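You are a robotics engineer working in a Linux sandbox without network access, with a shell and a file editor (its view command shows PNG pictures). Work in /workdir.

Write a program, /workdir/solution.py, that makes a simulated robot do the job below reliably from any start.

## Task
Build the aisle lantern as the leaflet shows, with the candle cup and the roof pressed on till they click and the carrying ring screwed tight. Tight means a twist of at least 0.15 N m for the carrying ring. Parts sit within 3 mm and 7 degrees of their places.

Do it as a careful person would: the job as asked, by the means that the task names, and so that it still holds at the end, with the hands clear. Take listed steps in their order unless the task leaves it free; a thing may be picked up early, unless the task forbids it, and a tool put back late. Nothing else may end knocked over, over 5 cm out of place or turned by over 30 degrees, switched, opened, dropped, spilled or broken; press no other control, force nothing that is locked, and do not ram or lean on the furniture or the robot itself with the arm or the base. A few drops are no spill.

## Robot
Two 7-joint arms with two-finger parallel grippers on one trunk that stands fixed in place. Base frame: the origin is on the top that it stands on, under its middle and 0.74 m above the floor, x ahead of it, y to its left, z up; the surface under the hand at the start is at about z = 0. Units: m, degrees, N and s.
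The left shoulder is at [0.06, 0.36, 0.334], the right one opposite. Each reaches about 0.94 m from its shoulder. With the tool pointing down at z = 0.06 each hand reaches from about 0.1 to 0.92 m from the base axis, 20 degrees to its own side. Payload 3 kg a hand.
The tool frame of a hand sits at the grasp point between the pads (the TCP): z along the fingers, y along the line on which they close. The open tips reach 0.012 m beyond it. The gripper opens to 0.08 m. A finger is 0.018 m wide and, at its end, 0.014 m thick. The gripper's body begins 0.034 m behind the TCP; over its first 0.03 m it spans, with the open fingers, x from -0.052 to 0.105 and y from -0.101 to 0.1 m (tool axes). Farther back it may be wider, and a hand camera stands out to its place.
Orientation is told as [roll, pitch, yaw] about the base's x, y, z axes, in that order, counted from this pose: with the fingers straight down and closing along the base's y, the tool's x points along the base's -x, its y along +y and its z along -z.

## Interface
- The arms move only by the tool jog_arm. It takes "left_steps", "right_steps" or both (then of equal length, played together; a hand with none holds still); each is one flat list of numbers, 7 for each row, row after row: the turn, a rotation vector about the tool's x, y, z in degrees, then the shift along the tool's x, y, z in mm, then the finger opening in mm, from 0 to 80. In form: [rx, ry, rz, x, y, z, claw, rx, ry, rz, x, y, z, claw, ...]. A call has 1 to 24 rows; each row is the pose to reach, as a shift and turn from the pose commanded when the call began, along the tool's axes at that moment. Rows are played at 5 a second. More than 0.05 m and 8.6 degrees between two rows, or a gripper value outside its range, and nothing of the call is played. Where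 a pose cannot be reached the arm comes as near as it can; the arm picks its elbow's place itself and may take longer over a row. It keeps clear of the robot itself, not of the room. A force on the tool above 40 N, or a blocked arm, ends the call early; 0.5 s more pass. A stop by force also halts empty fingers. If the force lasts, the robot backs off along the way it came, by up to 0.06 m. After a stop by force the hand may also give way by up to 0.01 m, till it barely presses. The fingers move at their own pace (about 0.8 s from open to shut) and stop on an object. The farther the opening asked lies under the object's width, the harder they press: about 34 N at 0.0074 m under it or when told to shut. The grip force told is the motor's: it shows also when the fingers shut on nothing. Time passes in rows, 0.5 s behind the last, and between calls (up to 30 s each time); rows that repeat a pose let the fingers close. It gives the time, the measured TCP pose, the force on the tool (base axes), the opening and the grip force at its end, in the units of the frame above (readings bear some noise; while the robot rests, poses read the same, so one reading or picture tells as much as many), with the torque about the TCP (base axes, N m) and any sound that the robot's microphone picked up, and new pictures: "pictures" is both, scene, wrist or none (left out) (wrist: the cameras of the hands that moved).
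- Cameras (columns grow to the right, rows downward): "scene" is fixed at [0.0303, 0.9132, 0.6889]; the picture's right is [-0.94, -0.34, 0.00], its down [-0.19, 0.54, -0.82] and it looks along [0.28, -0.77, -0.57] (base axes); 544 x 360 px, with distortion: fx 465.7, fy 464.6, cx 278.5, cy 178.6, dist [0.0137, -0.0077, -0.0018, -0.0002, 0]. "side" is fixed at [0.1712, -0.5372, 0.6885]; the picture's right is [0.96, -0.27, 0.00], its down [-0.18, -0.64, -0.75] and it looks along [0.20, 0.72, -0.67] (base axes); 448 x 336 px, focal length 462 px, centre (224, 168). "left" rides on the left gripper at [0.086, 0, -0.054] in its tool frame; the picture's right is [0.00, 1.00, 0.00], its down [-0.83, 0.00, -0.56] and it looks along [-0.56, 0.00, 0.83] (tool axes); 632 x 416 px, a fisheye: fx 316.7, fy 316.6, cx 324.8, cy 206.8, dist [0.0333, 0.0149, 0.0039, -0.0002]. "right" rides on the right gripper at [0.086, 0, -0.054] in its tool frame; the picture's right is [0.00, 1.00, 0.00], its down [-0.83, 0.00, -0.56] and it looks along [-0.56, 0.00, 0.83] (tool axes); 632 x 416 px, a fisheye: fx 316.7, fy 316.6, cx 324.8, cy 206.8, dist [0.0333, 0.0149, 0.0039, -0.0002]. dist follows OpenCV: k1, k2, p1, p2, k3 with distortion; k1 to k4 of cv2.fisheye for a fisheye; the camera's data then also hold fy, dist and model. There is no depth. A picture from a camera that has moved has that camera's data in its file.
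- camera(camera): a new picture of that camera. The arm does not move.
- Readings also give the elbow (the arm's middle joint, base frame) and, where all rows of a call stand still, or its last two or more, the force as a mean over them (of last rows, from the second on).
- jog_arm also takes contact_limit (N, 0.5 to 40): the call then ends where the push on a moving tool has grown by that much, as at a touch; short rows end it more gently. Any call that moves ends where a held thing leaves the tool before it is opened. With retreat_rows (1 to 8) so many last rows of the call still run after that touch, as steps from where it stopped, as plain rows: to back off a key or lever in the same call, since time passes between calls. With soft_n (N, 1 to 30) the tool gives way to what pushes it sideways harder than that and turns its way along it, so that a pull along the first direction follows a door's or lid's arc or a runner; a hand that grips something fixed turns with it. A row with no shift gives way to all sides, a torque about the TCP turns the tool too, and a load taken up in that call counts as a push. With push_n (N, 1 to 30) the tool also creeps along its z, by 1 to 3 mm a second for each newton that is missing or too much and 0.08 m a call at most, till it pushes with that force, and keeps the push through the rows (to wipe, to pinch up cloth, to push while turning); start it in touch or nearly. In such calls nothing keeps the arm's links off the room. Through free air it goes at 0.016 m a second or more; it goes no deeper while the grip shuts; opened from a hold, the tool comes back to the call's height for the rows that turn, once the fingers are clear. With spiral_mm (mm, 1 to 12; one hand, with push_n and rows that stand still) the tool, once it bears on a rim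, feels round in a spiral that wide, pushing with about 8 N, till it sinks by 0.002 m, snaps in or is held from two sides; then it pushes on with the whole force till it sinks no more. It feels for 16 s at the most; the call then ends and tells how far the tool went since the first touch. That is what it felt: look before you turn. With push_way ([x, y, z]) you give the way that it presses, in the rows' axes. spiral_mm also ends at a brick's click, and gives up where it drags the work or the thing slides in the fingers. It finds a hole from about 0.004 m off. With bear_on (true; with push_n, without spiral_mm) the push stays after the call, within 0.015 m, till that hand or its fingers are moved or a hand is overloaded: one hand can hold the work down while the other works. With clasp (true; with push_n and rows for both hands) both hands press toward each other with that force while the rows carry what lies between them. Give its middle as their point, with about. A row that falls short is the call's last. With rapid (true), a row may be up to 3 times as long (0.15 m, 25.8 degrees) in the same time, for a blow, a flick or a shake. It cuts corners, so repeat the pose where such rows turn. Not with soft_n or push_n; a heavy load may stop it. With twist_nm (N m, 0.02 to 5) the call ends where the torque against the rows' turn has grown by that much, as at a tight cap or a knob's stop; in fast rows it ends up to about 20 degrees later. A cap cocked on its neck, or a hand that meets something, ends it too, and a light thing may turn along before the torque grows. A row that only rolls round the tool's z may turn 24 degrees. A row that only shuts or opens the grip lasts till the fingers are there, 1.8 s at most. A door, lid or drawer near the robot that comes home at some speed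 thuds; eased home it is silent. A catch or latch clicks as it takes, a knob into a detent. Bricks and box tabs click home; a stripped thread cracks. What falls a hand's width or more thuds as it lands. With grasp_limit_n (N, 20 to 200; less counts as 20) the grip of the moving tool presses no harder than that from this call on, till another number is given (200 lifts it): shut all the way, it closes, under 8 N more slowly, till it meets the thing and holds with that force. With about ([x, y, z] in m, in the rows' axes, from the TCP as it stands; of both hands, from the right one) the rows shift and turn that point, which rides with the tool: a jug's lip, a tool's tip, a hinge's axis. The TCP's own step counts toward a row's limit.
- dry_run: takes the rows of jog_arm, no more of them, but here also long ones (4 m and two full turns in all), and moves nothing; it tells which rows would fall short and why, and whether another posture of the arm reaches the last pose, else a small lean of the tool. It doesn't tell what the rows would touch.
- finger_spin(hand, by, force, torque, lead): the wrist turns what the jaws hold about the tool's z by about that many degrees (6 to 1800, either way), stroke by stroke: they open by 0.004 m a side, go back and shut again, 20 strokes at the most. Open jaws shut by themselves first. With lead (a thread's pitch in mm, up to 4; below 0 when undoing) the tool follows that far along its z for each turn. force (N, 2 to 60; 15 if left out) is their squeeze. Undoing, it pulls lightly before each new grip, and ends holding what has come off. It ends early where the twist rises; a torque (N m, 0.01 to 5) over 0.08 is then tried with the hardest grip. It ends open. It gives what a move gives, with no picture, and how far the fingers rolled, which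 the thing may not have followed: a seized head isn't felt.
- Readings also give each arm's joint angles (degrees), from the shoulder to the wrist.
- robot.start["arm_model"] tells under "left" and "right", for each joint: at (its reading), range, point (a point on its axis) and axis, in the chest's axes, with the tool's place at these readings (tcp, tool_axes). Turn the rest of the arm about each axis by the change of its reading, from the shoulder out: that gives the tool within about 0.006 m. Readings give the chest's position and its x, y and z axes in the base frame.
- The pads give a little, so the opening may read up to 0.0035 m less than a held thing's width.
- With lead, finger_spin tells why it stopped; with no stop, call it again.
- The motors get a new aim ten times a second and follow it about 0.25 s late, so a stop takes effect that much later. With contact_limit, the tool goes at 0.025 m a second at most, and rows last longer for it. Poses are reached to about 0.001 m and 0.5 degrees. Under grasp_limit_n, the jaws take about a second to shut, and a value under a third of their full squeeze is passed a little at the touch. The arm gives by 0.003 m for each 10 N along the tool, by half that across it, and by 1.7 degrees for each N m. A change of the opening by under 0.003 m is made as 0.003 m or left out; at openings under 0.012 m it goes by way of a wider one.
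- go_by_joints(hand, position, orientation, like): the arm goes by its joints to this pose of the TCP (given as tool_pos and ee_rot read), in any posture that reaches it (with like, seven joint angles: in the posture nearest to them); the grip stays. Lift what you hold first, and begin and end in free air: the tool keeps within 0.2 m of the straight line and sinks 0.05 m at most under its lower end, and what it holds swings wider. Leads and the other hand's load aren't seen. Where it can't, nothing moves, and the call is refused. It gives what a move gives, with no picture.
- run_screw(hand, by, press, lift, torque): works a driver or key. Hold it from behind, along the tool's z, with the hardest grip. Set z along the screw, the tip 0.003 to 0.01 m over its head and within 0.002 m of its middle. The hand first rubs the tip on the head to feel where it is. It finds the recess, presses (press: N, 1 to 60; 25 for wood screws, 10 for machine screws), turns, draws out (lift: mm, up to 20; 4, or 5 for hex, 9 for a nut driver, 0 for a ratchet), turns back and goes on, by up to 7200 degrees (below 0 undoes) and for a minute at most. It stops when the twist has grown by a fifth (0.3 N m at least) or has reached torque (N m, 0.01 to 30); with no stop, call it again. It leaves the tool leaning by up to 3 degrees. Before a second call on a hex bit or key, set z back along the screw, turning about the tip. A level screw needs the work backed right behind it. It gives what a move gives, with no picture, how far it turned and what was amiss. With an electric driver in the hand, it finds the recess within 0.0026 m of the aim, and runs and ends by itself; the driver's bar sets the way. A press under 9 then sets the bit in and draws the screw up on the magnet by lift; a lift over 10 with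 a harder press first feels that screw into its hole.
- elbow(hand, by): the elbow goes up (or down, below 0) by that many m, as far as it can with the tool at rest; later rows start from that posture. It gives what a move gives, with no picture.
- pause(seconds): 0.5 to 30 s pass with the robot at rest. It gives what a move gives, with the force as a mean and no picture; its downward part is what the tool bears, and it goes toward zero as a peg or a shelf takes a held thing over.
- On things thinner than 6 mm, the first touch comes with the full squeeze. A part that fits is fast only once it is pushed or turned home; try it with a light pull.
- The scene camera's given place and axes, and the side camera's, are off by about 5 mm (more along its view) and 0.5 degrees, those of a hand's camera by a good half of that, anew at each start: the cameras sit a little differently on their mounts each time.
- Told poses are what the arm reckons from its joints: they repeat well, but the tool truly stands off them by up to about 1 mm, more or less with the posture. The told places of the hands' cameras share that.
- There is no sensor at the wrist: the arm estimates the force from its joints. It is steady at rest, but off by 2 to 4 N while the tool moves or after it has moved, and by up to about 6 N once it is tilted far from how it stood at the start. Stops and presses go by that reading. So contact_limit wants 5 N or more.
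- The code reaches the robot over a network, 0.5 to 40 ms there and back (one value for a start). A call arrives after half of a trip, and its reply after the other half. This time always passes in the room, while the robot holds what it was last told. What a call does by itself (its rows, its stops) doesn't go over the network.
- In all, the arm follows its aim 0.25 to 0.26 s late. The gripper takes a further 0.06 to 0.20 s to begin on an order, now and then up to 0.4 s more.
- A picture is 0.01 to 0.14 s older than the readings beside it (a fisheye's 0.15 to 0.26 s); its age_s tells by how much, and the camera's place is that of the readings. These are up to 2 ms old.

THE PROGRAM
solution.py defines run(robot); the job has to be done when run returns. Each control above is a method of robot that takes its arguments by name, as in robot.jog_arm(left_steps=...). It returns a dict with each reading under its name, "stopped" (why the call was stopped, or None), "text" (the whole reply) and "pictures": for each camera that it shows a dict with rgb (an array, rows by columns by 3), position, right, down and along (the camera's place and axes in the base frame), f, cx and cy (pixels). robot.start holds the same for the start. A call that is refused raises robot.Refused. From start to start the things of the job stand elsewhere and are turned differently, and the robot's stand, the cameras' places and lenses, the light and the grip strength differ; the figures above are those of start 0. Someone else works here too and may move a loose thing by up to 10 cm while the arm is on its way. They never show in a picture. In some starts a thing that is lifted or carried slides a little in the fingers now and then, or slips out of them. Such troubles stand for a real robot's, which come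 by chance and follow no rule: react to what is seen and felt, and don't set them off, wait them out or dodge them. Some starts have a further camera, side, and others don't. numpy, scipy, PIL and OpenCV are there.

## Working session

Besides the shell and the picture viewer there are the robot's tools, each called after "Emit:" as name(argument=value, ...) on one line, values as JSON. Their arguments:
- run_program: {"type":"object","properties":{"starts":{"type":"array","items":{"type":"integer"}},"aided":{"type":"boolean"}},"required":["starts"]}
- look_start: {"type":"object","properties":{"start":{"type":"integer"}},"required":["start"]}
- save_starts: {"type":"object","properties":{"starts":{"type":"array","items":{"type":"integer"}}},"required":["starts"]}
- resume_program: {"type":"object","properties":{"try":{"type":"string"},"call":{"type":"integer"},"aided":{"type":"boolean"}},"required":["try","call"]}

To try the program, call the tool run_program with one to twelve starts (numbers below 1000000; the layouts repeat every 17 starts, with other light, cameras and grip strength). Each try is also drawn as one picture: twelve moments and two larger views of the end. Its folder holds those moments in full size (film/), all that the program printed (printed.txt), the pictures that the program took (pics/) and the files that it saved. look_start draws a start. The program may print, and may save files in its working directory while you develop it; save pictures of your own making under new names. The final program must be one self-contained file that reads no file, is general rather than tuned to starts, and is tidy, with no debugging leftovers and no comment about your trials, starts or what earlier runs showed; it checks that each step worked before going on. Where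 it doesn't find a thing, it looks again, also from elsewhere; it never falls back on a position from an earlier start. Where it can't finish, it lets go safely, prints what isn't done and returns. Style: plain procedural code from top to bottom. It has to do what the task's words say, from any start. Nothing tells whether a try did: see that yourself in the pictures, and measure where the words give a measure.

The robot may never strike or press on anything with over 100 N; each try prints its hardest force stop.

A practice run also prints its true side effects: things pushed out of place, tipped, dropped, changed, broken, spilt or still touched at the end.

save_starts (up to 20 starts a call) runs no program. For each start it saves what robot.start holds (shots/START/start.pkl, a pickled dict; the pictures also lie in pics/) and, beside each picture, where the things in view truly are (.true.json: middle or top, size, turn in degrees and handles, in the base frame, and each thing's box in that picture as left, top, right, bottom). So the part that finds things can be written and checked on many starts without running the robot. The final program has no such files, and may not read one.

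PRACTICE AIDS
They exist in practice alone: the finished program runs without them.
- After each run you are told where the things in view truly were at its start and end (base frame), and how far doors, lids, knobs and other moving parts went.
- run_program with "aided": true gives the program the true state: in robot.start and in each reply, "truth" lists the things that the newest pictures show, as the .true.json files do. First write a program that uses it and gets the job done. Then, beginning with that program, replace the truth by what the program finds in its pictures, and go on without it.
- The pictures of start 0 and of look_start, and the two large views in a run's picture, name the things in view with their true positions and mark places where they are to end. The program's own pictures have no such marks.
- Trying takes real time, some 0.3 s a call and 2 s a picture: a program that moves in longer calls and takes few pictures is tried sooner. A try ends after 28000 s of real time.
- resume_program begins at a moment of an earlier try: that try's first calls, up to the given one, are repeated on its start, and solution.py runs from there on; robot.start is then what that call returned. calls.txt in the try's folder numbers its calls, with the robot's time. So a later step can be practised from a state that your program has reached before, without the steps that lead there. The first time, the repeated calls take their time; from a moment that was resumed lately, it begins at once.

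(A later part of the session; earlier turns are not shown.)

```bash
cd /workdir; ls; ls src dev; wc -l src/*.py; cat src/p1_basics.py src/p2_shapes.py
```

```text
dev
pics
runs
shots
solution.py
src
start0
view
dev:
__pycache__
build.py
bundle.pkl
bundle.py
feas.py
fing.py
geo.py
harness.py
layouts.pkl
lib.py
probe_eval.py
ringtest.py
search_test.py
sheet.py
sol.py
survey_test.py
truth.py
vis.py

src:
p1_basics.py
p2_shapes.py
p3_vision.py
p4_arms.py
p5_world.py
p6_plan.py
   77 src/p1_basics.py
  155 src/p2_shapes.py
  293 src/p3_vision.py
  319 src/p4_arms.py
  160 src/p5_world.py
  125 src/p6_plan.py
 1129 total
"""Builds the aisle lantern: cup, candle, four panes, roof, hood and carrying ring.

Lengths are in metres and angles in degrees unless a name says otherwise. A pose is a 4x4 matrix.
"""
import itertools
from types import SimpleNamespace

import cv2
import numpy as np
from scipy import ndimage
from scipy.optimize import least_squares
from scipy.spatial import ConvexHull, cKDTree
from scipy.spatial.distance import cdist
from scipy.spatial.transform import Rotation

HANDS = ("left", "right")
OTHER = {"left": "right", "right": "left"}


class Trouble(Exception):
    """A step did not work out."""


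# ---------------------------------------------------------------- poses


def shift(x=0.0, y=0.0, z=0.0):
    pose = np.eye(4)
    pose[:3, 3] = x, y, z
    return pose


def turn(axes, angles):
    pose = np.eye(4)
    pose[:3, :3] = Rotation.from_euler(axes, angles, degrees=True).as_matrix()
    return pose


def inverse(pose):
    return np.linalg.inv(pose)


def carried(pose, points):
    return points @ pose[:3, :3].T + pose[:3, 3]


def nudged(pose, step):
    """The pose shifted and turned (radians) along its own axes."""
    change = shift(*step[:3])
    change[:3, :3] = Rotation.from_rotvec(step[3:]).as_matrix()
    return pose @ change


def difference(pose, other):
    """The step with which nudged() takes one pose to the other."""
    change = inverse(pose) @ other
    return np.r_[change[:3, 3], Rotation.from_matrix(change[:3, :3]).as_rotvec()]


def distance(pose, other):
    return np.linalg.norm(pose[:3, 3] - other[:3, 3])


def heading(vector):
    return np.degrees(np.arctan2(vector[1], vector[0]))


def lean(pose):
    """The angle between a pose's z and the vertical."""
    return np.degrees(np.arccos(np.clip(pose[2, 2], -1, 1)))


def unit(vectors):
    return vectors / (np.linalg.norm(vectors, axis=-1, keepdims=True) + 1e-15)


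DOWN = turn("y", 180)


# ---------------------------------------------------------------- shapes of the things
# A shape is a set of surfaces, each a grid of corners: rows follow a profile from the bottom up,
# columns go round it. Every thing has its origin in the middle of its foot.


def lathe(profile, sides=36):
    """The surface that a profile of (radius, height) in mm sweeps round z."""
    angles = np.arange(sides) * 2 * np.pi / sides
    return np.array([[(radius * np.cos(a), radius * np.sin(a), z) for a in angles] for radius, z in profile]) / 1000


def stack(levels, x=0, y=0):
    """The surface through rectangles of (half length, half width, height) round (x, y), all in mm."""
    return np.array([[(x + u * length, y + v * width, z) for u, v in ((1, 1), (-1, 1), (-1, -1), (1, -1))]
                     for length, width, z in levels]) / 1000


def squares(levels, x=0, y=0):
    return stack([(half, half, z) for half, z in levels], x, y)


def torus(radius, tube, height):
    angles = np.radians(np.arange(-180, 181, 30))
    profile = np.column_stack([radius + tube * np.cos(angles), tube * np.sin(angles)])
    return carried(shift(z=height / 1000) @ turn("x", 90), lathe(profile, 32))


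def post(inner, outer, floor, levels):
    """A corner post with a groove in each of two sides; levels are (outer wall of the grooves, height)."""
    rows = [[(x, y, z) for x, y in ((outer, outer), (inner, outer), (inner, wall), (floor, wall), (floor, floor),
                                    (wall, floor), (wall, inner), (outer, inner))] for wall, z in levels]
    return np.array(rows + [[(outer - 1, outer - 1, levels[-1][1])] * 8]) / 1000


def copies(angles, *grids):
    return [carried(turn("z", angle), grid) for angle in angles for grid in grids]


def edge_samples(starts, ends, normals, other_normals, spacing):
    """Rows of place, direction and the normals of both faces, spread along edges."""
    lengths = np.linalg.norm(ends - starts, axis=1)
    real = (lengths > 1e-5) & (np.sum(normals * other_normals, axis=1) < 0.9999)
    counts = np.where(real, np.maximum(1, np.round(lengths / spacing)), 0).astype(int)
    index = np.repeat(np.arange(len(counts)), counts)
    part = (np.arange(len(index)) - (np.cumsum(counts) - counts)[index] + 0.5) / counts[index]
    along = (ends - starts)[index]
    return np.hstack([starts[index] + part[:, None] * along, unit(along), normals[index], other_normals[index]])


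def face_samples(quads, normals, spacing):
    """Rows of place and normal, spread over faces."""
    rows = []
    for (a, b, c, d), normal in zip(quads, normals):
        counts = [int(np.linalg.norm(side) / spacing) + 1 for side in ((b - a + c - d) / 2, d - a)]
        u, v = (w.reshape(-1, 1) for w in np.meshgrid(*[(np.arange(n) + 0.5) / n for n in counts]))
        places = (1 - v) * (a + u * (b - a)) + v * (d + u * (c - d))
        rows.append(np.hstack([places, np.tile(normal, (len(places), 1))]))
    return np.vstack(rows)


def shape(colour, *grids, spacing=0.002):
    """Samples of the edges and faces of some surfaces, and a thinned shell of points for collision checks."""
    edges, all_quads, all_normals = [], [], []
    for grid in grids:
        beside = np.roll(grid, -1, axis=1)
        quads = np.stack([grid[:-1], beside[:-1], beside[1:], grid[1:]], axis=2)
        normals = unit(np.cross(quads[:, :, 2] - quads[:, :, 0], quads[:, :, 3] - quads[:, :, 1]))
        for group in ((grid[1:-1], beside[1:-1], normals[:-1], normals[1:]),
                      (grid[:-1], grid[1:], np.roll(normals, 1, axis=1), normals)):
            edges.append(edge_samples(*(a.reshape(-1, 3) for a in group), spacing))
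        all_quads.append(quads.reshape(-1, 4, 3))
        all_normals.append(normals.reshape(-1, 3))
    edges, quads, normals = np.vstack(edges), np.vstack(all_quads), np.vstack(all_normals)
    faces = face_samples(quads, normals, 4 * spacing)
    points = np.vstack([edges[:, :3], faces[:, :3]])
    return SimpleNamespace(colour=colour, grids=grids, quads=quads, normals=normals, edges=edges,
                           outline=hull_edges(quads.reshape(-1, 3), spacing), faces=thinned(faces, 3 * spacing),
                           shell=thinned(points, 3 * spacing), low=points.min(axis=0), high=points.max(axis=0))


def hull_edges(corners, spacing):
    """Edge samples of the convex hull in random order, the sharp edges taken most often."""
    hull = ConvexHull(corners)
    normals = hull.equations[:, :3]
    edges = np.vstack([edge_samples(corners[hull.simplices[:, k - 1]], corners[hull.simplices[:, k - 2]], normals,
                                    normals[hull.neighbors[:, k]], spacing) for k in range(3)])
    bends = np.arccos(np.sum(edges[:, 6:9] * edges[:, 9:], axis=1))
    return np.random.default_rng(0).choice(edges, 600, p=bends / bends.sum())


def thinned(rows, spacing):
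    """One of the rows from each cube of that size, in random order."""
    index = np.unique(np.floor(rows[:, :3] / spacing), axis=0, return_index=True)[1]
    return rows[np.random.default_rng(0).permutation(index)]


def hand_shape(width):
    """The fingers and the gripper's body, a little larger than they are, in the tool frame."""
    finger = np.vstack([stack([(length, (outer - inner) / 2, z)], y=width * 500 + (outer + inner) / 2)
                        for length, inner, outer, z in ((13, 12, 36, -40), (12, 14, 30, -22), (10, 7, 17, -7.5),
                                                        (10, -0.5, 17, -7), (10, -0.5, 15.5, 11), (0, 7, 7, 11))])
    return shape("grey", *copies((0, 180), finger), stack([(25, 104, -70), (25, 104, -32), (0, 0, -32)]), spacing=0.01)


def finger_marks(width):
    """The edges of the finger pads that the hand's camera sees sharply, as a shape without faces."""
    lines = np.array([[(9, 1.5, 9.4), (9, 7.5, 9.4)], [(9, 9.3, -5), (9, 9.3, 7.5)], [(9, 14.3, -5), (9, 14.3, 7.5)],
                      [(-8, 7.8, -6.2), (7, 7.8, -6.2)], [(-7.3, 1.5, -6.2), (-7.3, 7, -6.2)]]) / 1000
    lines = np.vstack([(lines + [0, width / 2, 0]) * [1, side, 1] for side in (1, -1)])
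    normals = [np.tile(normal, (len(lines), 1)) for normal in ((1.0, 0, 0), (0, 0, -1.0))]
    return SimpleNamespace(edges=edge_samples(lines[:, 0], lines[:, 1], *normals, 0.0005), quads=np.zeros((0, 4, 3)))


QUARTERS = (0, 90, 180, 270)
SHAPES = {
    "leaflet": shape("white", stack([(210, 96.5, 0), (210, 1, 265), (0, 0, 265)]), spacing=0.004),
    "frame": shape("white", squares([(0, 0), (67.2, 0), (67.2, 8.4), (61.8, 8.4), (61.8, 18), (0, 18)]),
                   lathe([(5.4, 18), (5.4, 25), (0, 25)], 16),
                   *copies(QUARTERS, post(45, 59.1, 49.05, [(54, 18), (54, 137.7), (56, 142)]),
                           squares([(2.55, 18), (2.55, 137.7), (1.9, 142), (0, 142)], 47.4, 47.4))),
    "roof": shape("white", squares([(0, 0), (63.25, 0), (63.25, 11.2), (17.8, 49.7), (17.8, 68), (0, 68)]),
                  lathe([(3.9, 68), (3.9, 91.2), (0, 91.2)], 16)),
    "block": shape("yellow", stack([(0, 0, 0), (96, 40, 0), (96, 40, 31.7), (0, 0, 31.7)])),
    "hood": shape("yellow", lathe([(4.5, 0), (27.15, 0), (27.15, 9), (15.8, 12.1), (4.5, 12.1), (4.5, 0)])),
    "cup": shape("yellow", lathe([(0, 0), (19.05, 0), (19.05, 3), (6.65, 15.8), (6.65, 20), (22.25, 29), (22.25, 47.5),
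                                  (18.3, 47.5), (18.3, 33), (0, 33)])),
    "ring": shape("yellow", lathe([(0, 10), (4.8, 10), (4.8, 0), (13.8, 0), (13.8, 11.3), (4.5, 21), (0, 21)]),
                  torus(14.9, 2.55, 36.1)),
    "candle": shape("pink", lathe([(0, 0), (18, 0), (18, 49.2), (0, 49.2)])),
    "pane": shape("yellow", carried(shift(z=0.0615) @ turn("x", 90), stack(
        [(41.5, 54.5, -1.5), (48.5, 61.5, -1.5), (48.5, 61.5, 1.5), (41.5, 54.5, 1.5), (41.5, 54.5, -1.5)]))),
}
# The candle's side has the colour of the table, so only its top tells where it is.
SHAPES["candle"].faces = SHAPES["candle"].faces[SHAPES["candle"].faces[:, 5] > 0.5]
# After how many degrees round the vertical a thing on the table looks the same again; the others are round.
PERIODS = {"leaflet": 180, "frame": 90, "roof": 90, "block": 180, "pane": 180, "ring": 360}
# Where the panes stand in their block, and where in the frame.
SLOTS = [shift(x, 0, 0.008) @ turn("z", 90) for x in (-0.072, -0.024, 0.024, 0.072)]
GROOVES = [turn("z", angle) @ shift(0, 0.0518, 0.018) for angle in QUARTERS]
RING_LYING = shift(z=0.017) @ turn("x", 107)


def kind_of(name):
    return name.split()[0]


def shape_of(name):
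    return SHAPES[kind_of(name)]


def block_with(panes):
    """The shape of the block with panes in it at those poses."""
    return shape("yellow", *SHAPES["block"].grids, *(carried(pose, SHAPES["pane"].grids[0]) for pose in panes))
```

```bash
cd /workdir; cat src/p3_vision.py
```

```text
# ---------------------------------------------------------------- pictures


def read_view(picture):
    """A picture with its camera's pose and lens."""
    camera = shift(*picture["position"])
    axes = np.column_stack([picture["right"], picture["down"], picture["along"]])
    camera[:3, :3] = Rotation.from_matrix(axes).as_matrix()
    rgb = cv2.GaussianBlur(picture["rgb"][:, :, :3].astype(np.float32) / 255, (0, 0), 0.7)
    return SimpleNamespace(
        camera=camera, lab=cv2.cvtColor(rgb, cv2.COLOR_RGB2Lab), centre=np.array([picture["cx"], picture["cy"]]),
        focal=np.array([picture["f"], picture.get("fy", picture["f"])]), fisheye=picture.get("model") == "fisheye",
        dist=np.array(picture.get("dist", np.zeros(5)), float))


def fisheye_radius(view, angle):
    k, square = view.dist, angle * angle
    return angle * (1 + square * (k[0] + square * (k[1] + square * (k[2] + square * k[3]))))


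def pixels_of(view, points):
    """Where points of the base frame appear in a picture."""
    x, y, z = np.moveaxis((points - view.camera[:3, 3]) @ view.camera[:3, :3], -1, 0)
    off = np.hypot(x, y) + 1e-12
    if view.fisheye:
        radius = fisheye_radius(view, np.minimum(np.arctan2(off, z), 1.6))
    else:
        slope = np.minimum(off / np.maximum(z, 1e-6), 1.5)
        radius = slope * (1 + slope ** 2 * (view.dist[0] + slope ** 2 * view.dist[1]))
    return np.stack([x, y], axis=-1) * (radius / off)[..., None] * view.focal + view.centre


def inside(view, pixels, margin=2):
    height, width = view.lab.shape[:2]
    return np.all((pixels >= margin) & (pixels <= [width - 1 - margin, height - 1 - margin]), axis=-1)


def sampled(image, pixels):
    """The image's values at pixels of any array shape."""
    flat = pixels.reshape(-1, 2).astype(np.float32)
    padded = np.pad(flat, ((0, 1024 - len(flat) % 1024), (0, 0))).reshape(-1, 1024, 2)
    values = cv2.remap(image, padded, None, cv2.INTER_LINEAR, borderMode=cv2.BORDER_REPLICATE)
    return values.reshape(-1, *image.shape[2:])[:len(flat)].reshape(*pixels.shape[:-1], *image.shape[2:])


def table_colour(lab):
    hue = np.degrees(np.arctan2(lab[..., 2], lab[..., 1]))
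    return (np.hypot(lab[..., 1], lab[..., 2]) > 0.22 * (lab[..., 0] + 16)) & (hue > -15) & (hue < 36)


def find_table(views):
    """The edges (normal, -offset) of the table top, and the plane (normal, offset) of the wall over its far edge."""
    ground = np.dstack(np.meshgrid(np.arange(-0.3, 1.2, 0.005), np.arange(-1, 1.2, 0.005), [0.0]))
    seen = np.zeros(ground.shape[:2], bool)
    for view in views:
        pixels = pixels_of(view, ground)
        steep = np.linalg.norm(ground - view.camera[:3, 3], axis=2) < 3 * view.camera[2, 3]
        seen |= ndimage.binary_opening(table_colour(sampled(view.lab, pixels)) & inside(view, pixels) & steep,
                                       iterations=3)
    labels = ndimage.label(seen)[0]
    table = ground[labels == np.argmax(np.bincount(labels[seen]))]
    normals = np.array([turn("z", angle)[:3, 0] for angle in np.arange(-65, 30, 0.5)])
    offsets = np.percentile(table @ normals.T, 99.8, axis=0)
    best = np.argmax(np.sum(table @ normals.T > offsets - 0.02, axis=0))
    return ConvexHull(table[:, :2]).equations, np.r_[normals[best], offsets[best] + 0.003]


# ---------------------------------------------------------------- finding things by colour


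def ramp(values, low, high):
    return np.clip((values - low) / (high - low), 0, 1)


def table_behind(view, table, blockers):
    """A mask of the pixels of a fisheye picture that have the table behind them and no blocker in front."""
    height, width = view.lab.shape[:2]
    flat = (np.dstack(np.meshgrid(np.arange(1.5, width, 4), np.arange(1.5, height, 4))) - view.centre) / view.focal
    angles = np.linspace(0, 1.6, 100)
    angle = np.interp(np.linalg.norm(flat, axis=2), fisheye_radius(view, angles), angles)[..., None]
    rays = np.dstack([unit(flat) * np.sin(angle), np.cos(angle)]).reshape(-1, 3) @ view.camera[:3, :3].T
    ground = view.camera[:3, 3] + rays * view.camera[2, 3] / np.maximum(-rays[:, 2:], 1e-3)
    mask = np.all(ground[:, :2] @ table[:, :2].T + table[:, 2] < 0, axis=1) & unhidden(view, ground, blockers)
    mask = cv2.resize(np.float32(mask.reshape(flat.shape[:2])), (width, height))
    return np.pad(mask[1:-1, 1:-1], 1)


def colour_maps(view, counts):
    """For each colour a picture of two channels: how much a pixel has that colour, and how much it counts."""
    light, red, yellow = np.moveaxis(view.lab, 2, 0)
    chroma, hue = np.hypot(red, yellow) / (light + 16), np.degrees(np.arctan2(yellow, red))
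    bare = table_colour(view.lab)
    paler = (light + 16) / (np.median(light[bare]) + 16 if bare.any() else 60)
    yellowish, glare = ramp(hue, 36, 50), ramp(light, 85, 93) * ramp(chroma, 0.3, 0.16)
    maps = {"white": (ramp(chroma - 0.1 * yellowish, 0.2, 0.12) * ramp(light, 25, 40), counts),
            "yellow": (yellowish * ramp(hue, 125, 110) * ramp(chroma, 0.16, 0.3), counts * (1 - 0.9 * glare)),
            "pink": (ramp(paler, 1, 1.4) * ramp(red - 0.8 * np.abs(yellow), -2, 2), counts)}
    return {colour: np.float32(np.dstack([values * weights, weights])) for colour, (values, weights) in maps.items()}


def colour_shares(views, form, poses, count, gap):
    """For each pose, how much of the thing's colour lies on its faces, and how much that far beyond its outline."""
    faces, edges = form.faces[:count], form.outline[:count]
    halo = edges[:, :3] + gap * unit(edges[:, 6:9] + edges[:, 9:])
    sums = np.tile([0.02, 0.06], (2, len(poses), 1))
    for view in views:
        rays = view.camera[:3, 3] - poses[:, :3, 3]
        near = (unit(rays)[:, 2] > 0.5) & inside(view, pixels_of(view, poses[:, :3, 3]), -100)
        if not near.any():
            continue
        eyes = np.einsum("na,nab->nb", rays[near], poses[near, :3, :3])
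        front, first, second = (eyes @ rows[:, k:k + 3].T > np.sum(rows[:, :3] * rows[:, k:k + 3], axis=1)
                                for rows, k in ((faces, 3), (edges, 6), (edges, 9)))
        for total, points, shown in zip(sums, (faces[:, :3], halo), (front, first != second)):
            placed = points @ poses[near, :3, :3].transpose(0, 2, 1) + poses[near, None, :3, 3]
            values = np.einsum("nk,nkc->nc", shown, sampled(view.maps[form.colour], pixels_of(view, placed)))
            total[near] += values / (shown.sum(axis=1)[:, None] + 0.1) * unit(rays[near])[:, 2:] ** 4
    return sums[:, :, 0] / sums[:, :, 1]


def likeness(views, form, poses, count=300, gap=0.005):
    return np.subtract(*colour_shares(views, form, poses, count, gap))


def search(views, form, rest, middle, reach, angles, taken):
    """The three likeliest poses of a thing that lies like `rest`, turned by one of the angles and moved to within
    reach of the middle. It is not sought near the taken points."""
    size = np.min(form.high[:2] - form.low[:2])
    spacing = max(size / 8, 0.007)
    centre = (form.low + form.high) / 2
    places = grid_of(middle, reach, spacing)
    places = places[cKDTree(taken[:, :2]).query(places)[0] > size / 3]
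    turns = np.array([turn("z", angle) @ shift(*-carried(rest, centre)[:2]) @ rest for angle in angles])
    poses = np.repeat(turns[None], len(places), axis=0)
    poses[:, :, :2, 3] += places[:, None]
    poses = poses[np.argsort(-colour_shares(views, form, poses[:, 0], 16, spacing)[0])[:800]].reshape(-1, 4, 4)
    for samples in (32, 200):
        poses = poses[np.argsort(-likeness(views, form, poses, samples, spacing))[:400]]
    found = []
    while len(poses) and len(found) < 3:
        best = poses[0]
        poses = poses[np.linalg.norm(poses[:, :2, 3] - best[:2, 3], axis=1) > 0.6 * size]
        for step in (spacing / 2, spacing / 4, 0.002, 0.001):
            pivot = shift(*carried(best, centre))
            nearby = np.array([pivot @ shift(x, y) @ turn("z", angle) @ inverse(pivot) @ best
                               for x, y in itertools.product((-step, 0, step), repeat=2)
                               for angle in ([0, -700 * step, 700 * step] if len(angles) > 1 else [0])])
            best = nearby[np.argmax(likeness(views, form, nearby, gap=max(1.5 * step, 0.005)))]
        found.append(best)
    return found


def grid_of(middle, reach, step):
    offsets = [np.arange(-half, half + step / 2, step) for half in np.broadcast_to(reach, 2)]
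    return np.dstack(np.meshgrid(*offsets)).reshape(-1, 2) + middle


# ---------------------------------------------------------------- fitting shapes to edges

CHANNEL_WEIGHTS = np.array([1, 1.5, 1.5], np.float32)


def unhidden(view, points, blockers):
    """Which points the camera sees past the blockers, each a (shape, pose)."""
    free = np.ones(len(points), bool)
    for form, pose in blockers:
        if len(form.quads) == 0:
            continue
        back = inverse(pose)
        eye = carried(back, view.camera[:3, 3])
        rays = carried(back, points) - eye
        middle = (form.low + form.high) / 2 - eye
        close = np.linalg.norm(np.cross(unit(rays), middle), axis=1) < np.linalg.norm(form.high - form.low) / 2
        depths = np.sum((form.quads[:, 0] - eye) * form.normals, axis=1)
        front = depths < 0
        if not (close.any() and front.any()):
            continue
        quads = form.quads[front] - eye
        hit = rays[close] @ form.normals[front].T < depths[front] - 1e-4
        for corner in range(4):
            hit &= rays[close] @ np.cross(quads[:, corner], quads[:, corner - 1]).T >= -1e-14
        free[close] &= ~hit.any(axis=1)
    return free


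def seen_edges(view, form, pose, blockers=(), most=600):
    """Indices of the edge samples that show in the view."""
    rays = form.edges[:, :3] - carried(inverse(pose), view.camera[:3, 3])
    first, second = (np.sum(rays * form.edges[:, k:k + 3], axis=1) < 0 for k in (6, 9))
    sharp = np.sum(form.edges[:, 6:9] * form.edges[:, 9:], axis=1) < 0.83
    across = np.abs(np.sum(unit(rays) * form.edges[:, 3:6], axis=1)) < 0.97
    index = np.flatnonzero(((first != second) | (first & sharp)) & across)
    index = index[np.unique(np.linspace(0, len(index) - 1, min(most, len(index))).astype(int))]
    points = carried(pose, form.edges[index, :3])
    return index[inside(view, pixels_of(view, points), 4) & unhidden(view, points, [(form, pose), *blockers])]


def edge_pixels(view, edges, pose):
    """The pixels of edge samples, and the directions across the edges there."""
    pixels = pixels_of(view, carried(pose, edges[:, :3]))
    along = unit(pixels_of(view, carried(pose, edges[:, :3] + 1e-4 * edges[:, 3:6])) - pixels)
    return pixels, along[:, ::-1] * [1, -1]


def edge_offsets(view, pixels, across, reach):
    """How far across from each pixel the likeliest edge lies, and how clear it is (0 to 1)."""
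    steps = np.arange(-np.ceil(reach) - 1, np.ceil(reach) + 1.1, 0.5)
    along = across[:, ::-1] * [1, -1]
    places = pixels[:, None] + steps[:, None] * across[:, None]
    profile = sum(sampled(view.lab, places + side * along[:, None]) for side in (-1, 0, 1)) / 3 * CHANNEL_WEIGHTS
    slope = np.linalg.norm(profile[:, 2:] - profile[:, :-2], axis=2)
    before, here, after = slope[:, :-2], slope[:, 1:-1], slope[:, 2:]
    clear = here ** 2 / (here ** 2 + 9)
    merit = ((here >= before) & (here > after)) * np.sqrt(here) * clear * np.exp(-(steps[2:-2] / reach) ** 2 * 2)
    best = np.arange(len(pixels)), np.argmax(merit, axis=1)
    fraction = (before - after)[best] / np.minimum((before - 2 * here + after)[best], -1e-6) / 2
    return steps[2:-2][best[1]] + np.clip(fraction, -0.5, 0.5) / 2, clear[best] * (merit[best] > 0)


def pixel_pull(view, points, across):
    """How many pixels across its edge each point moves per metre along each base axis."""
    here = pixels_of(view, points)
    return np.column_stack([np.sum((pixels_of(view, points + 1e-5 * axis) - here) * across, axis=1)
                            for axis in np.eye(3)]) / 1e-5


def fit(view, form, pose, about, spread, blockers=(), reaches=(6, 4, 3, 2, 2, 2)):
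    """Moves a shape until its edges lie on those in the picture. Spread tells how far it may shift along and
    turn (radians) round the axes of the pose `about`. Returns the pose and the share of edges that match."""
    rest = inverse(about) @ pose
    step = np.zeros(6)
    match = 0.0
    for reach in reaches:
        frame = nudged(about, step)
        edges = form.edges[seen_edges(view, form, frame @ rest, blockers)]
        if len(edges) < 12:
            return pose, 0.0
        pixels, across = edge_pixels(view, edges, frame @ rest)
        offsets, clear = edge_offsets(view, pixels, across, reach)
        pull = pixel_pull(view, carried(frame @ rest, edges[:, :3]), across) @ frame[:3, :3]
        effect = np.hstack([pull, np.cross(carried(rest, edges[:, :3]), pull)])
        change = np.zeros(6)
        for _ in range(4):
            weights = clear / (1 + ((offsets - effect @ change) / (0.3 * reach)) ** 2) ** 2
            change = np.linalg.solve(effect.T * weights @ effect + np.diag(1 / np.square(spread)),
                                     effect.T * weights @ offsets - step / np.square(spread))
        step += change
        match = np.mean(clear * np.exp(-((offsets - effect @ change) / 1.2) ** 2)) * min(1, len(edges) / 40)
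    return nudged(about, step) @ rest, match


def fit_on_table(view, form, pose, blockers, may_turn=True):
    """Fits a thing that rests on something level: it may only shift, and turn round the vertical."""
    about = shift(*carried(pose, (form.low + form.high) / 2))
    reach = np.clip(0.004 * view.focal[0] / distance(about, view.camera), 3, 9)
    spread = (0.01, 0.01, 1e-6, 1e-6, 1e-6, 0.2 if may_turn else 1e-6)
    return fit(view, form, pose, about, spread, blockers, (reach, reach, 4, 3, 2, 2))


def mount_by_fingers(view, width):
    """Where the camera truly sits on the hand, from where the finger pads show in its picture."""
    marks = finger_marks(width)
    slopes = np.sqrt(np.hypot(*np.gradient(view.lab[:, :, 0])))
    offsets = np.array([(x, y, z) for x, y in grid_of(np.zeros(2), 0.008, 0.0008) for z in np.arange(-0.02, 0.021, 0.0016)])
    points = carried(view.tool, marks.edges[::3, :3]) + (offsets @ view.camera[:3, :3].T)[:, None]
    scores = sampled(ndimage.gaussian_filter(slopes, 1), pixels_of(view, points)).mean(axis=1)
    fits = [fit(view, marks, shift(*view.camera[:3, :3] @ offset) @ view.tool, view.camera, [0.01] * 3 + [0.005] * 3)
            for offset in offsets[np.argsort(-scores)[:5]]]
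    tool, match = max(fits, key=lambda result: result[1])
    return inverse(tool) @ view.camera, match


def tilt_of_camera(views, things):
    """The small turn about the fingers that makes one hand's views agree on where the things stand."""
    sightings = []
    for view, name in itertools.product(views, ("frame", "roof", "hood", "cup", "candle")):
        if name in things and unit(view.camera[:3, 3] - things[name][:3, 3])[2] > 0.7:
            form = shape_of(name)
            pose, match = fit_on_table(view, form, things[name], view.blockers)
            if match > 0.45:
                sightings.append((name, view, carried(pose, (form.low + form.high) / 2)))

    def scatter(angles):
        places = {}
        for name, view, point in sightings:
            change = nudged(view.tool, np.r_[0, 0, 0, angles]) @ inverse(view.tool)
            eye, aim = carried(change, np.array([view.camera[:3, 3], point]))
            places.setdefault(name, []).append(eye + (aim - eye) * (point[2] - eye[2]) / (aim[2] - eye[2]))
        return np.concatenate([angles / [16, 16, 2]] + [np.ravel(group - np.mean(group, axis=0)) for group in places.values()])

    return nudged(np.eye(4), np.r_[0, 0, 0, least_squares(scatter, np.zeros(3), loss="cauchy", f_scale=0.001, gtol=1e-14).x])
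```

```bash
cd /workdir; cat src/p4_arms.py
```

```text
# ---------------------------------------------------------------- the arms and the room around them

# Boxes in the tool frame (mm): body, its thicker back, rear box, camera, flange and the knob on it.
HAND_BOXES = np.array([(-23, 23, -102, 102, -70, -34), (-32, 32, -102, 102, -126, -70), (-52, -23, -18, 18, -79, -41),
                       (23, 105, -16, 16, -92, -38), (-44, 44, -44, 44, -160, -100),
                       (-72, -20, -72, 72, -160, -100)]) / 1000
# Balls (x, y, z, radius) round the mast between the arms.
MAST = np.array([(0, 0, 0.02, 0.052), (0.033, 0, 0.09, 0.04), (-0.06, 0, 0.09, 0.04)]
                + [(-0.01, 0, z, 0.028) for z in np.arange(0.06, 1.2, 0.025)])


def read_arm(start, hand):
    """The arm's joints in the base frame, and balls (link, place, radius) that cover its links."""
    model = start["arm_model"][hand]
    chest, axes = np.array(start["chest position"]), np.array(start["chest axes"])
    points, directions = np.array(model["point"]) @ axes + chest, unit(np.array(model["axis"]) @ axes)
    tool = np.eye(4)
    tool[:3, :3] = Rotation.from_matrix((np.array(model["tool_axes"]) @ axes).T).as_matrix()
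    tool[:3, 3] = np.array(model["tcp"]) @ axes + chest
    shoulder, upper, elbow, wrist = points[1], points[2], points[3], points[5]
    forearm = directions[4] * np.sign(directions[4] @ (wrist - elbow))
    balls = [(0, (*shoulder[:2], z), 0.075) for z in (0.02, 0.08, 0.14, 0.2, 0.26)]
    balls += [(0, (*shoulder[:2], 0), 0.1)]
    balls += [(1, shoulder + side * 0.06 * directions[1], 0.072) for side in (-1, 0, 1)]
    balls += [(2, shoulder + part * (upper - shoulder), 0.068) for part in (0.25, 0.5, 0.75)]
    balls += [(3, elbow + side * 0.05 * directions[3], 0.066) for side in (-1, 1)]
    balls += [(4, wrist - back * forearm, 0.062) for back in (0.36, 0.29, 0.22)]
    balls += [(5, wrist - back * forearm + out * directions[5], radius)
              for back, out, radius in ((0.15, 0.06, 0.045), (0.08, 0.075, 0.045), (0, 0.075, 0.056), (0, 0, 0.056))]
    balls += [(6, carried(tool, np.array([0, 0, -back])), 0.052) for back in (0.18, 0.24)]
    balls += [(7, carried(tool, np.array(place)), radius) for place, radius in (
        ((0, 0, -0.11), 0.065), ((0, 0.065, -0.08), 0.055), ((0, -0.065, -0.08), 0.055), ((0.075, 0, -0.065), 0.04),
        ((0, 0.025, -0.015), 0.035), ((0, -0.025, -0.015), 0.035))]
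    links, places, radii = (np.array(column) for column in zip(*balls))
    low, high = np.array(model["range"], float).T
    return SimpleNamespace(at=np.array(model["at"]), low=low, high=high, points=points, axes=directions, tool=tool,
                           links=links, places=places, radii=radii)


def link_motions(arm, postures):
    """How each link has moved from where the arm's model shows it: postures x 8 x 4 x 4."""
    turns = np.radians(postures - arm.at)[:, :, None] * arm.axes
    steps = np.tile(np.eye(4), (len(postures), 8, 1, 1))
    steps[:, 1:, :3, :3] = Rotation.from_rotvec(turns.reshape(-1, 3)).as_matrix().reshape(-1, 7, 3, 3)
    steps[:, 1:, :3, 3] = arm.points - np.einsum("njab,jb->nja", steps[:, 1:, :3, :3], arm.points)
    for link in range(2, 8):
        steps[:, link] = steps[:, link - 1] @ steps[:, link]
    return steps


def tool_poses(arm, postures):
    return link_motions(arm, postures)[:, 7] @ arm.tool


def ball_places(arm, motions):
    motions = motions[:, arm.links]
    return np.einsum("nkab,kb->nka", motions[..., :3, :3], arm.places) + motions[..., :3, 3]


def solve(arm, poses, postures):
    """Postures that reach the poses, found from the given ones, and whether they do."""
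    for _ in range(40):
        motions = link_motions(arm, postures)
        tools = motions[:, 7] @ arm.tool
        spin = Rotation.from_matrix(poses[:, :3, :3] @ tools[:, :3, :3].transpose(0, 2, 1)).as_rotvec()
        error = np.hstack([poses[:, :3, 3] - tools[:, :3, 3], 0.3 * spin])
        size = np.linalg.norm(error, axis=1)
        if size.max() < 1e-4:
            break
        axes = np.einsum("njab,jb->nja", motions[:, :7, :3, :3], arm.axes)
        points = np.einsum("njab,jb->nja", motions[:, :7, :3, :3], arm.points) + motions[:, :7, :3, 3]
        effect = np.dstack([np.cross(axes, tools[:, None, :3, 3] - points), 0.3 * axes])
        error *= np.minimum(1, 0.1 / (size + 1e-9))[:, None]
        free = np.ones(postures.shape + (1,))
        for _ in range(2):
            gain = np.linalg.solve((effect * free).transpose(0, 2, 1) @ effect + 4e-4 * np.eye(6), error[:, :, None])
            wanted = postures + np.degrees(effect * free @ gain)[:, :, 0]
            free[(wanted < arm.low + 3) | (wanted > arm.high - 3)] = 1e-3
        postures = np.clip(wanted, arm.low + 3, arm.high - 3)
    return postures, size < 1e-3


def plain_postures(arm, poses, swing=0):
    """Rough postures for the poses: the elbow up or swung aside, the wrist not flipped."""
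    wrists = poses[:, :3, 3] - 0.21 * poses[:, :3, 2] - arm.points[1]
    side = np.sign(arm.axes[0, 2])
    far = np.clip((np.hypot(wrists[:, 0], wrists[:, 1]) - 0.3) / 0.45, 0, 1)[:, None]
    postures = (1 - far) * np.array([0, 0, 0, 155, 0, 25, 0]) + far * np.array([0, 50, 0, 65, 0, 65, 0])
    postures[:, 0] = side * (heading(wrists.T) - swing)
    postures[:, 2] = side * swing
    rest = tool_poses(arm, postures)[:, :3, :3].transpose(0, 2, 1) @ poses[:, :3, :3]
    roll = np.degrees(np.arctan2(rest[:, 1, 0] - rest[:, 0, 1], rest[:, 0, 0] + rest[:, 1, 1]))
    middle = (arm.low[6] + arm.high[6]) / 2
    postures[:, 6] = (roll * np.sign(arm.axes[6] @ arm.tool[:3, 2]) - middle + 180) % 360 - 180 + middle
    return np.clip(postures, arm.low + 3, arm.high - 3)


def strain(arm, postures):
    """Grows as joints come near their limits, the elbow straightens or the wrist twists."""
    room = np.minimum(postures - arm.low, arm.high - postures)
    return (np.sum(np.maximum(0, 1 - room / [20, 20, 20, 14, 20, 20, 25]) ** 2, axis=-1)
            + np.maximum(0, (48 - postures[..., 3]) / 20) ** 2 + (postures[..., 4] / 120) ** 2)


def tool_of(job, hand):
    return shift(*job.now[hand + "_tool_pos"]) @ turn("xyz", job.now[hand + "_ee_rot"]) @ DOWN


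def posture_of(job, hand):
    return np.array(job.now[hand + "_joint angles"])


def load_box(load):
    """The box in the tool frame that a held thing fills."""
    points = carried(load.in_tool, shape_of(load.name).shell)
    return np.column_stack([points.min(axis=0), points.max(axis=0)]).ravel()


def surroundings(job, hand, skip=(), other_posture=None):
    """Balls (x, y, z, radius) for the things, the mast and the other arm. Without a posture for that arm,
    only the part counts that it cannot turn away."""
    held = [load.name for load in job.held.values()]
    shells = [carried(pose, shape_of(name).shell) for name, pose in job.things.items()
              if name not in held and name not in skip]
    other = job.arms[OTHER[hand]]
    posture = posture_of(job, OTHER[hand]) if other_posture is None else other_posture
    balls = np.column_stack([ball_places(other, link_motions(other, posture[None]))[0], other.radii + 0.02])
    if other_posture is None:
        balls = balls[np.linalg.norm(balls[:, :2] - other.points[0, :2], axis=1) < 0.02]
        balls = balls[balls[:, 2] < other.points[1, 2] + 0.01]
    return np.vstack([np.column_stack([shell, np.zeros(len(shell))]) for shell in shells] + [MAST, balls])


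def clearance(job, hand, postures, around, opening=0.08, load=None):
    """For each posture, the least gap between the arm, with what it holds, and everything else."""
    arm = job.arms[hand]
    half = opening / 2
    fingers = [(-0.01, 0.01, side * half, side * (half + width), back, front) for side in (-1, 1)
               for width, back, front in ((0.015, -0.007, 0.012), (0.021, -0.015, -0.007), (0.028, -0.034, -0.015))]
    boxes = np.vstack([HAND_BOXES, fingers] + ([] if load is None else [load])).reshape(-1, 3, 2)
    middles, halves = boxes.mean(axis=2), np.abs(np.diff(boxes, axis=2)[:, :, 0]) / 2
    signs = np.array(list(itertools.product((-1, 1), repeat=3)))
    corners = (middles[:, None] + halves[:, None] * signs).reshape(-1, 3)
    motions = link_motions(arm, postures)
    outer, inner = (arm.links >= 3) & (arm.links <= 6), arm.links <= 2
    gaps = []
    for tool, balls in zip(motions[:, 7] @ arm.tool, ball_places(arm, motions)):
        own = np.column_stack([balls[inner], arm.radii[inner]])
        points = np.vstack([around, own])
        local = (points[:, :3] - tool[:3, 3]) @ tool[:3, :3]
        near = np.all(np.abs(local) < 0.2 + points[:, 3:], axis=1)
        beyond = np.maximum(np.abs(local[near, None] - middles) - halves, 0)
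        placed = carried(tool, corners)
        gaps.append(min(
            np.min(np.linalg.norm(beyond, axis=2) - points[near, 3:], initial=0.1),
            np.min(cdist(balls[outer], around[:, :3]) - around[:, 3] - arm.radii[outer, None]),
            np.min(cdist(balls[arm.links == 6], own[:, :3]) - own[:, 3] - arm.radii[arm.links == 6, None]),
            np.min(job.wall[3] - balls[outer] @ job.wall[:3] - arm.radii[outer]),
            np.min(job.wall[3] - placed @ job.wall[:3]),
            np.min(balls[outer, 2] - arm.radii[outer]), np.min(placed[:8 * len(HAND_BOXES), 2])))
    return np.array(gaps)


# ---------------------------------------------------------------- moving


def jog(job, hand, rows, **options):
    """Plays rows of (step, opening), with steps as difference() gives them."""
    flat = [float(value) for step, opening in rows
            for value in (*np.degrees(step[3:]), *(step[:3] * 1000), opening * 1000)]
    job.now = job.robot.jog_arm(**{hand + "_steps": flat}, **options)
    job.opening[hand] = rows[-1][1]
    job.clicked |= "snap" in job.now["text"] or "click" in job.now["text"]
    check_loads(job)
    return job.now


def check_loads(job):
    """Raises Trouble if a hand has lost what it held."""
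    for hand, load in list(job.held.items()):
        if job.now[hand + "_grip_width"] < load.width / 2:
            del job.held[hand]
            raise Trouble(f"the {load.name} slipped out of the fingers")


def move(job, hand, pose, speed=0.2, **options):
    """Takes the tool to a pose in a straight line. Returns False if it was stopped on the way."""
    while True:
        step = difference(tool_of(job, hand), pose)
        count = int(np.ceil(max(np.linalg.norm(step[:3]) * 5 / speed, np.degrees(np.linalg.norm(step[3:])) / 8, 1)))
        parts = np.minimum(np.arange(1, count + 2) / count, 1)[:24]
        jog(job, hand, [(step * part, job.opening[hand]) for part in parts], **options)
        left = np.linalg.norm(difference(tool_of(job, hand), pose))
        if job.now["stopped"] or parts[-1] == 1 or left > 0.98 * np.linalg.norm(step):
            return not job.now["stopped"]


def move_freely(job, hand, pose, speed=0.2):
    """A straight move through free air that has to arrive."""
    for _ in range(3):
        if not move(job, hand, pose, speed):
            raise Trouble(f"the {hand} hand met something on its way")
        error = difference(tool_of(job, hand), pose)
        if np.linalg.norm(error[:3]) < 0.003 and np.linalg.norm(error[3:]) < 0.02:
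            return
    raise Trouble(f"the {hand} hand fell short of its aim")


def settle(job, hand, pose):
    """A short move, repeated until the readings agree with the pose."""
    for _ in range(4):
        error = difference(tool_of(job, hand), pose)
        if np.linalg.norm(error[:3]) < 0.0004 and np.linalg.norm(error[3:]) < 0.004:
            break
        if not move(job, hand, pose, contact_limit=10):
            raise Trouble(f"the {hand} hand met something on its way")


def rise(job, hand, height):
    """Takes the tool straight up to that height, if it is lower."""
    tool = tool_of(job, hand)
    if tool[2, 3] < height - 0.003:
        move(job, hand, shift(z=height - tool[2, 3]) @ tool, 0.1)


def set_opening(job, hand, opening, **options):
    jog(job, hand, [(np.zeros(6), opening)], **options)


def swing(job, hand, posture, pose=None):
    """Goes by the joints to a posture, in stretches short enough to keep near the straight line."""
    arm = job.arms[hand]
    first = posture_of(job, hand)
    count = int(np.max(np.abs(posture - first) / [45, 45, 60, 60, 90, 90, 360])) + 1
    for stretch in range(1, count + 1):
        like = first + (posture - first) * stretch / count
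        aim = pose if stretch == count and pose is not None else tool_poses(arm, like[None])[0]
        angles = Rotation.from_matrix((aim @ DOWN)[:3, :3]).as_euler("xyz", degrees=True)
        try:
            job.now = job.robot.go_by_joints(hand=hand, position=aim[:3, 3].tolist(), orientation=angles.tolist(),
                                             like=like.tolist())
        except job.robot.Refused as refusal:
            raise Trouble(f"the {hand} arm has no way there: {refusal}") from None
        check_loads(job)
        if job.now["stopped"]:
            raise Trouble(f"the {hand} arm was stopped on its way")


def find_way(job, hand, goal):
    """Postures to pass through so that the arm keeps clear of everything, or None."""
    arm = job.arms[hand]
    ends = np.array([posture_of(job, hand), goal])
    around = surroundings(job, hand, other_posture=posture_of(job, OTHER[hand]))
    load = load_box(job.held[hand]) if hand in job.held else None
    opening = job.now[hand + "_grip_width"]
    lifted = np.array([shift(z=rise) @ pose for rise in (0.06, 0.14, 0.24) for pose in tool_poses(arm, ends)])
    above, reached = solve(arm, lifted, np.tile(ends, (3, 1)))
    folded = [np.r_[end[0] + end[2], bend, 0, elbow, 0, wrist, end[6]] for end in (*ends, ends.mean(axis=0))
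              for bend, elbow, wrist in ((-25, 135, 70), (-30, 110, 100), (-20, 70, 130))]
    stops = np.vstack([ends, above[reached], folded])
    end_gaps = clearance(job, hand, ends, around, opening, load)
    lengths = cdist(stops * [1, 1, 1, 0.8, 0.4, 0.4, 0.2], stops * [1, 1, 1, 0.8, 0.4, 0.4, 0.2]) + 10
    ways = [(0, *middle, 1) for count in (0, 1, 2) for middle in itertools.permutations(range(2, len(stops)), count)]
    ways.sort(key=lambda way: sum(lengths[a, b] for a, b in zip(way, way[1:])))
    gaps = {}
    for wanted in (0.05, 0.025, 0.01):
        for way in ways:
            for a, b in zip(way, way[1:]):
                if (a, b) not in gaps:
                    path = np.linspace(stops[a], stops[b], int(lengths[a, b] / 3) + 2)
                    travelled = cdist(tool_poses(arm, path)[:, :3, 3], tool_poses(arm, ends)[:, :3, 3])
                    allowed = np.min(end_gaps - 0.004 + 0.15 * travelled, axis=1)
                    gaps[a, b] = clearance(job, hand, path, around, opening, load), allowed
                if np.any(gaps[a, b][0] < np.minimum(wanted, gaps[a, b][1])):
                    break
            else:
                return stops[list(way[1:])]
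    return None


def follow(job, hand, posture, pose=None):
    way = find_way(job, hand, posture)
    if way is None:
        raise Trouble(f"no clear way for the {hand} arm")
    for stop in way[:-1]:
        swing(job, hand, stop)
    swing(job, hand, way[-1], pose)


def park(job, hand, others_postures):
    """Stands the arm up over its shoulder, turned so that it is clear of the other arm in those postures."""
    now = posture_of(job, hand)
    postures = np.array([(angle, -15, 0, 45, 0, 150, now[6]) for angle in range(-90, 91, 15)], float)
    gaps = clearance(job, hand, postures, surroundings(job, hand))
    for index, posture in enumerate(postures):
        around = surroundings(job, OTHER[hand], job.things, posture)
        gaps[index] = min(gaps[index], clearance(job, OTHER[hand], others_postures, around).min())
    goal = postures[np.argmax(np.minimum(gaps, 0.05) - np.abs(postures[:, 0] - now[0]) / 20000)]
    if np.max(np.abs(goal - now)) > 10:
        follow(job, hand, goal)


def travel(job, hand, pose, postures):
    """Takes the tool to a pose in the first of the postures, with the other arm clear of them all."""
    park(job, OTHER[hand], np.vstack([postures, posture_of(job, hand)]))
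    follow(job, hand, postures[0], pose)


def postures_for(job, hand, poses):
    """For each pose the least strained posture that reaches it, and that strain (infinite if none does)."""
    arm = job.arms[hand]
    swings = (0, 50, -50)
    postures, reached = solve(arm, np.tile(poses, (len(swings), 1, 1)),
                              np.vstack([plain_postures(arm, poses, angle) for angle in swings]))
    costs = np.where(reached, strain(arm, postures), np.inf).reshape(len(swings), -1) + np.abs(swings)[:, None] / 200
    best = np.argmin(costs, axis=0), np.arange(len(poses))
    return postures.reshape(len(swings), -1, 7)[best], costs[best]
```

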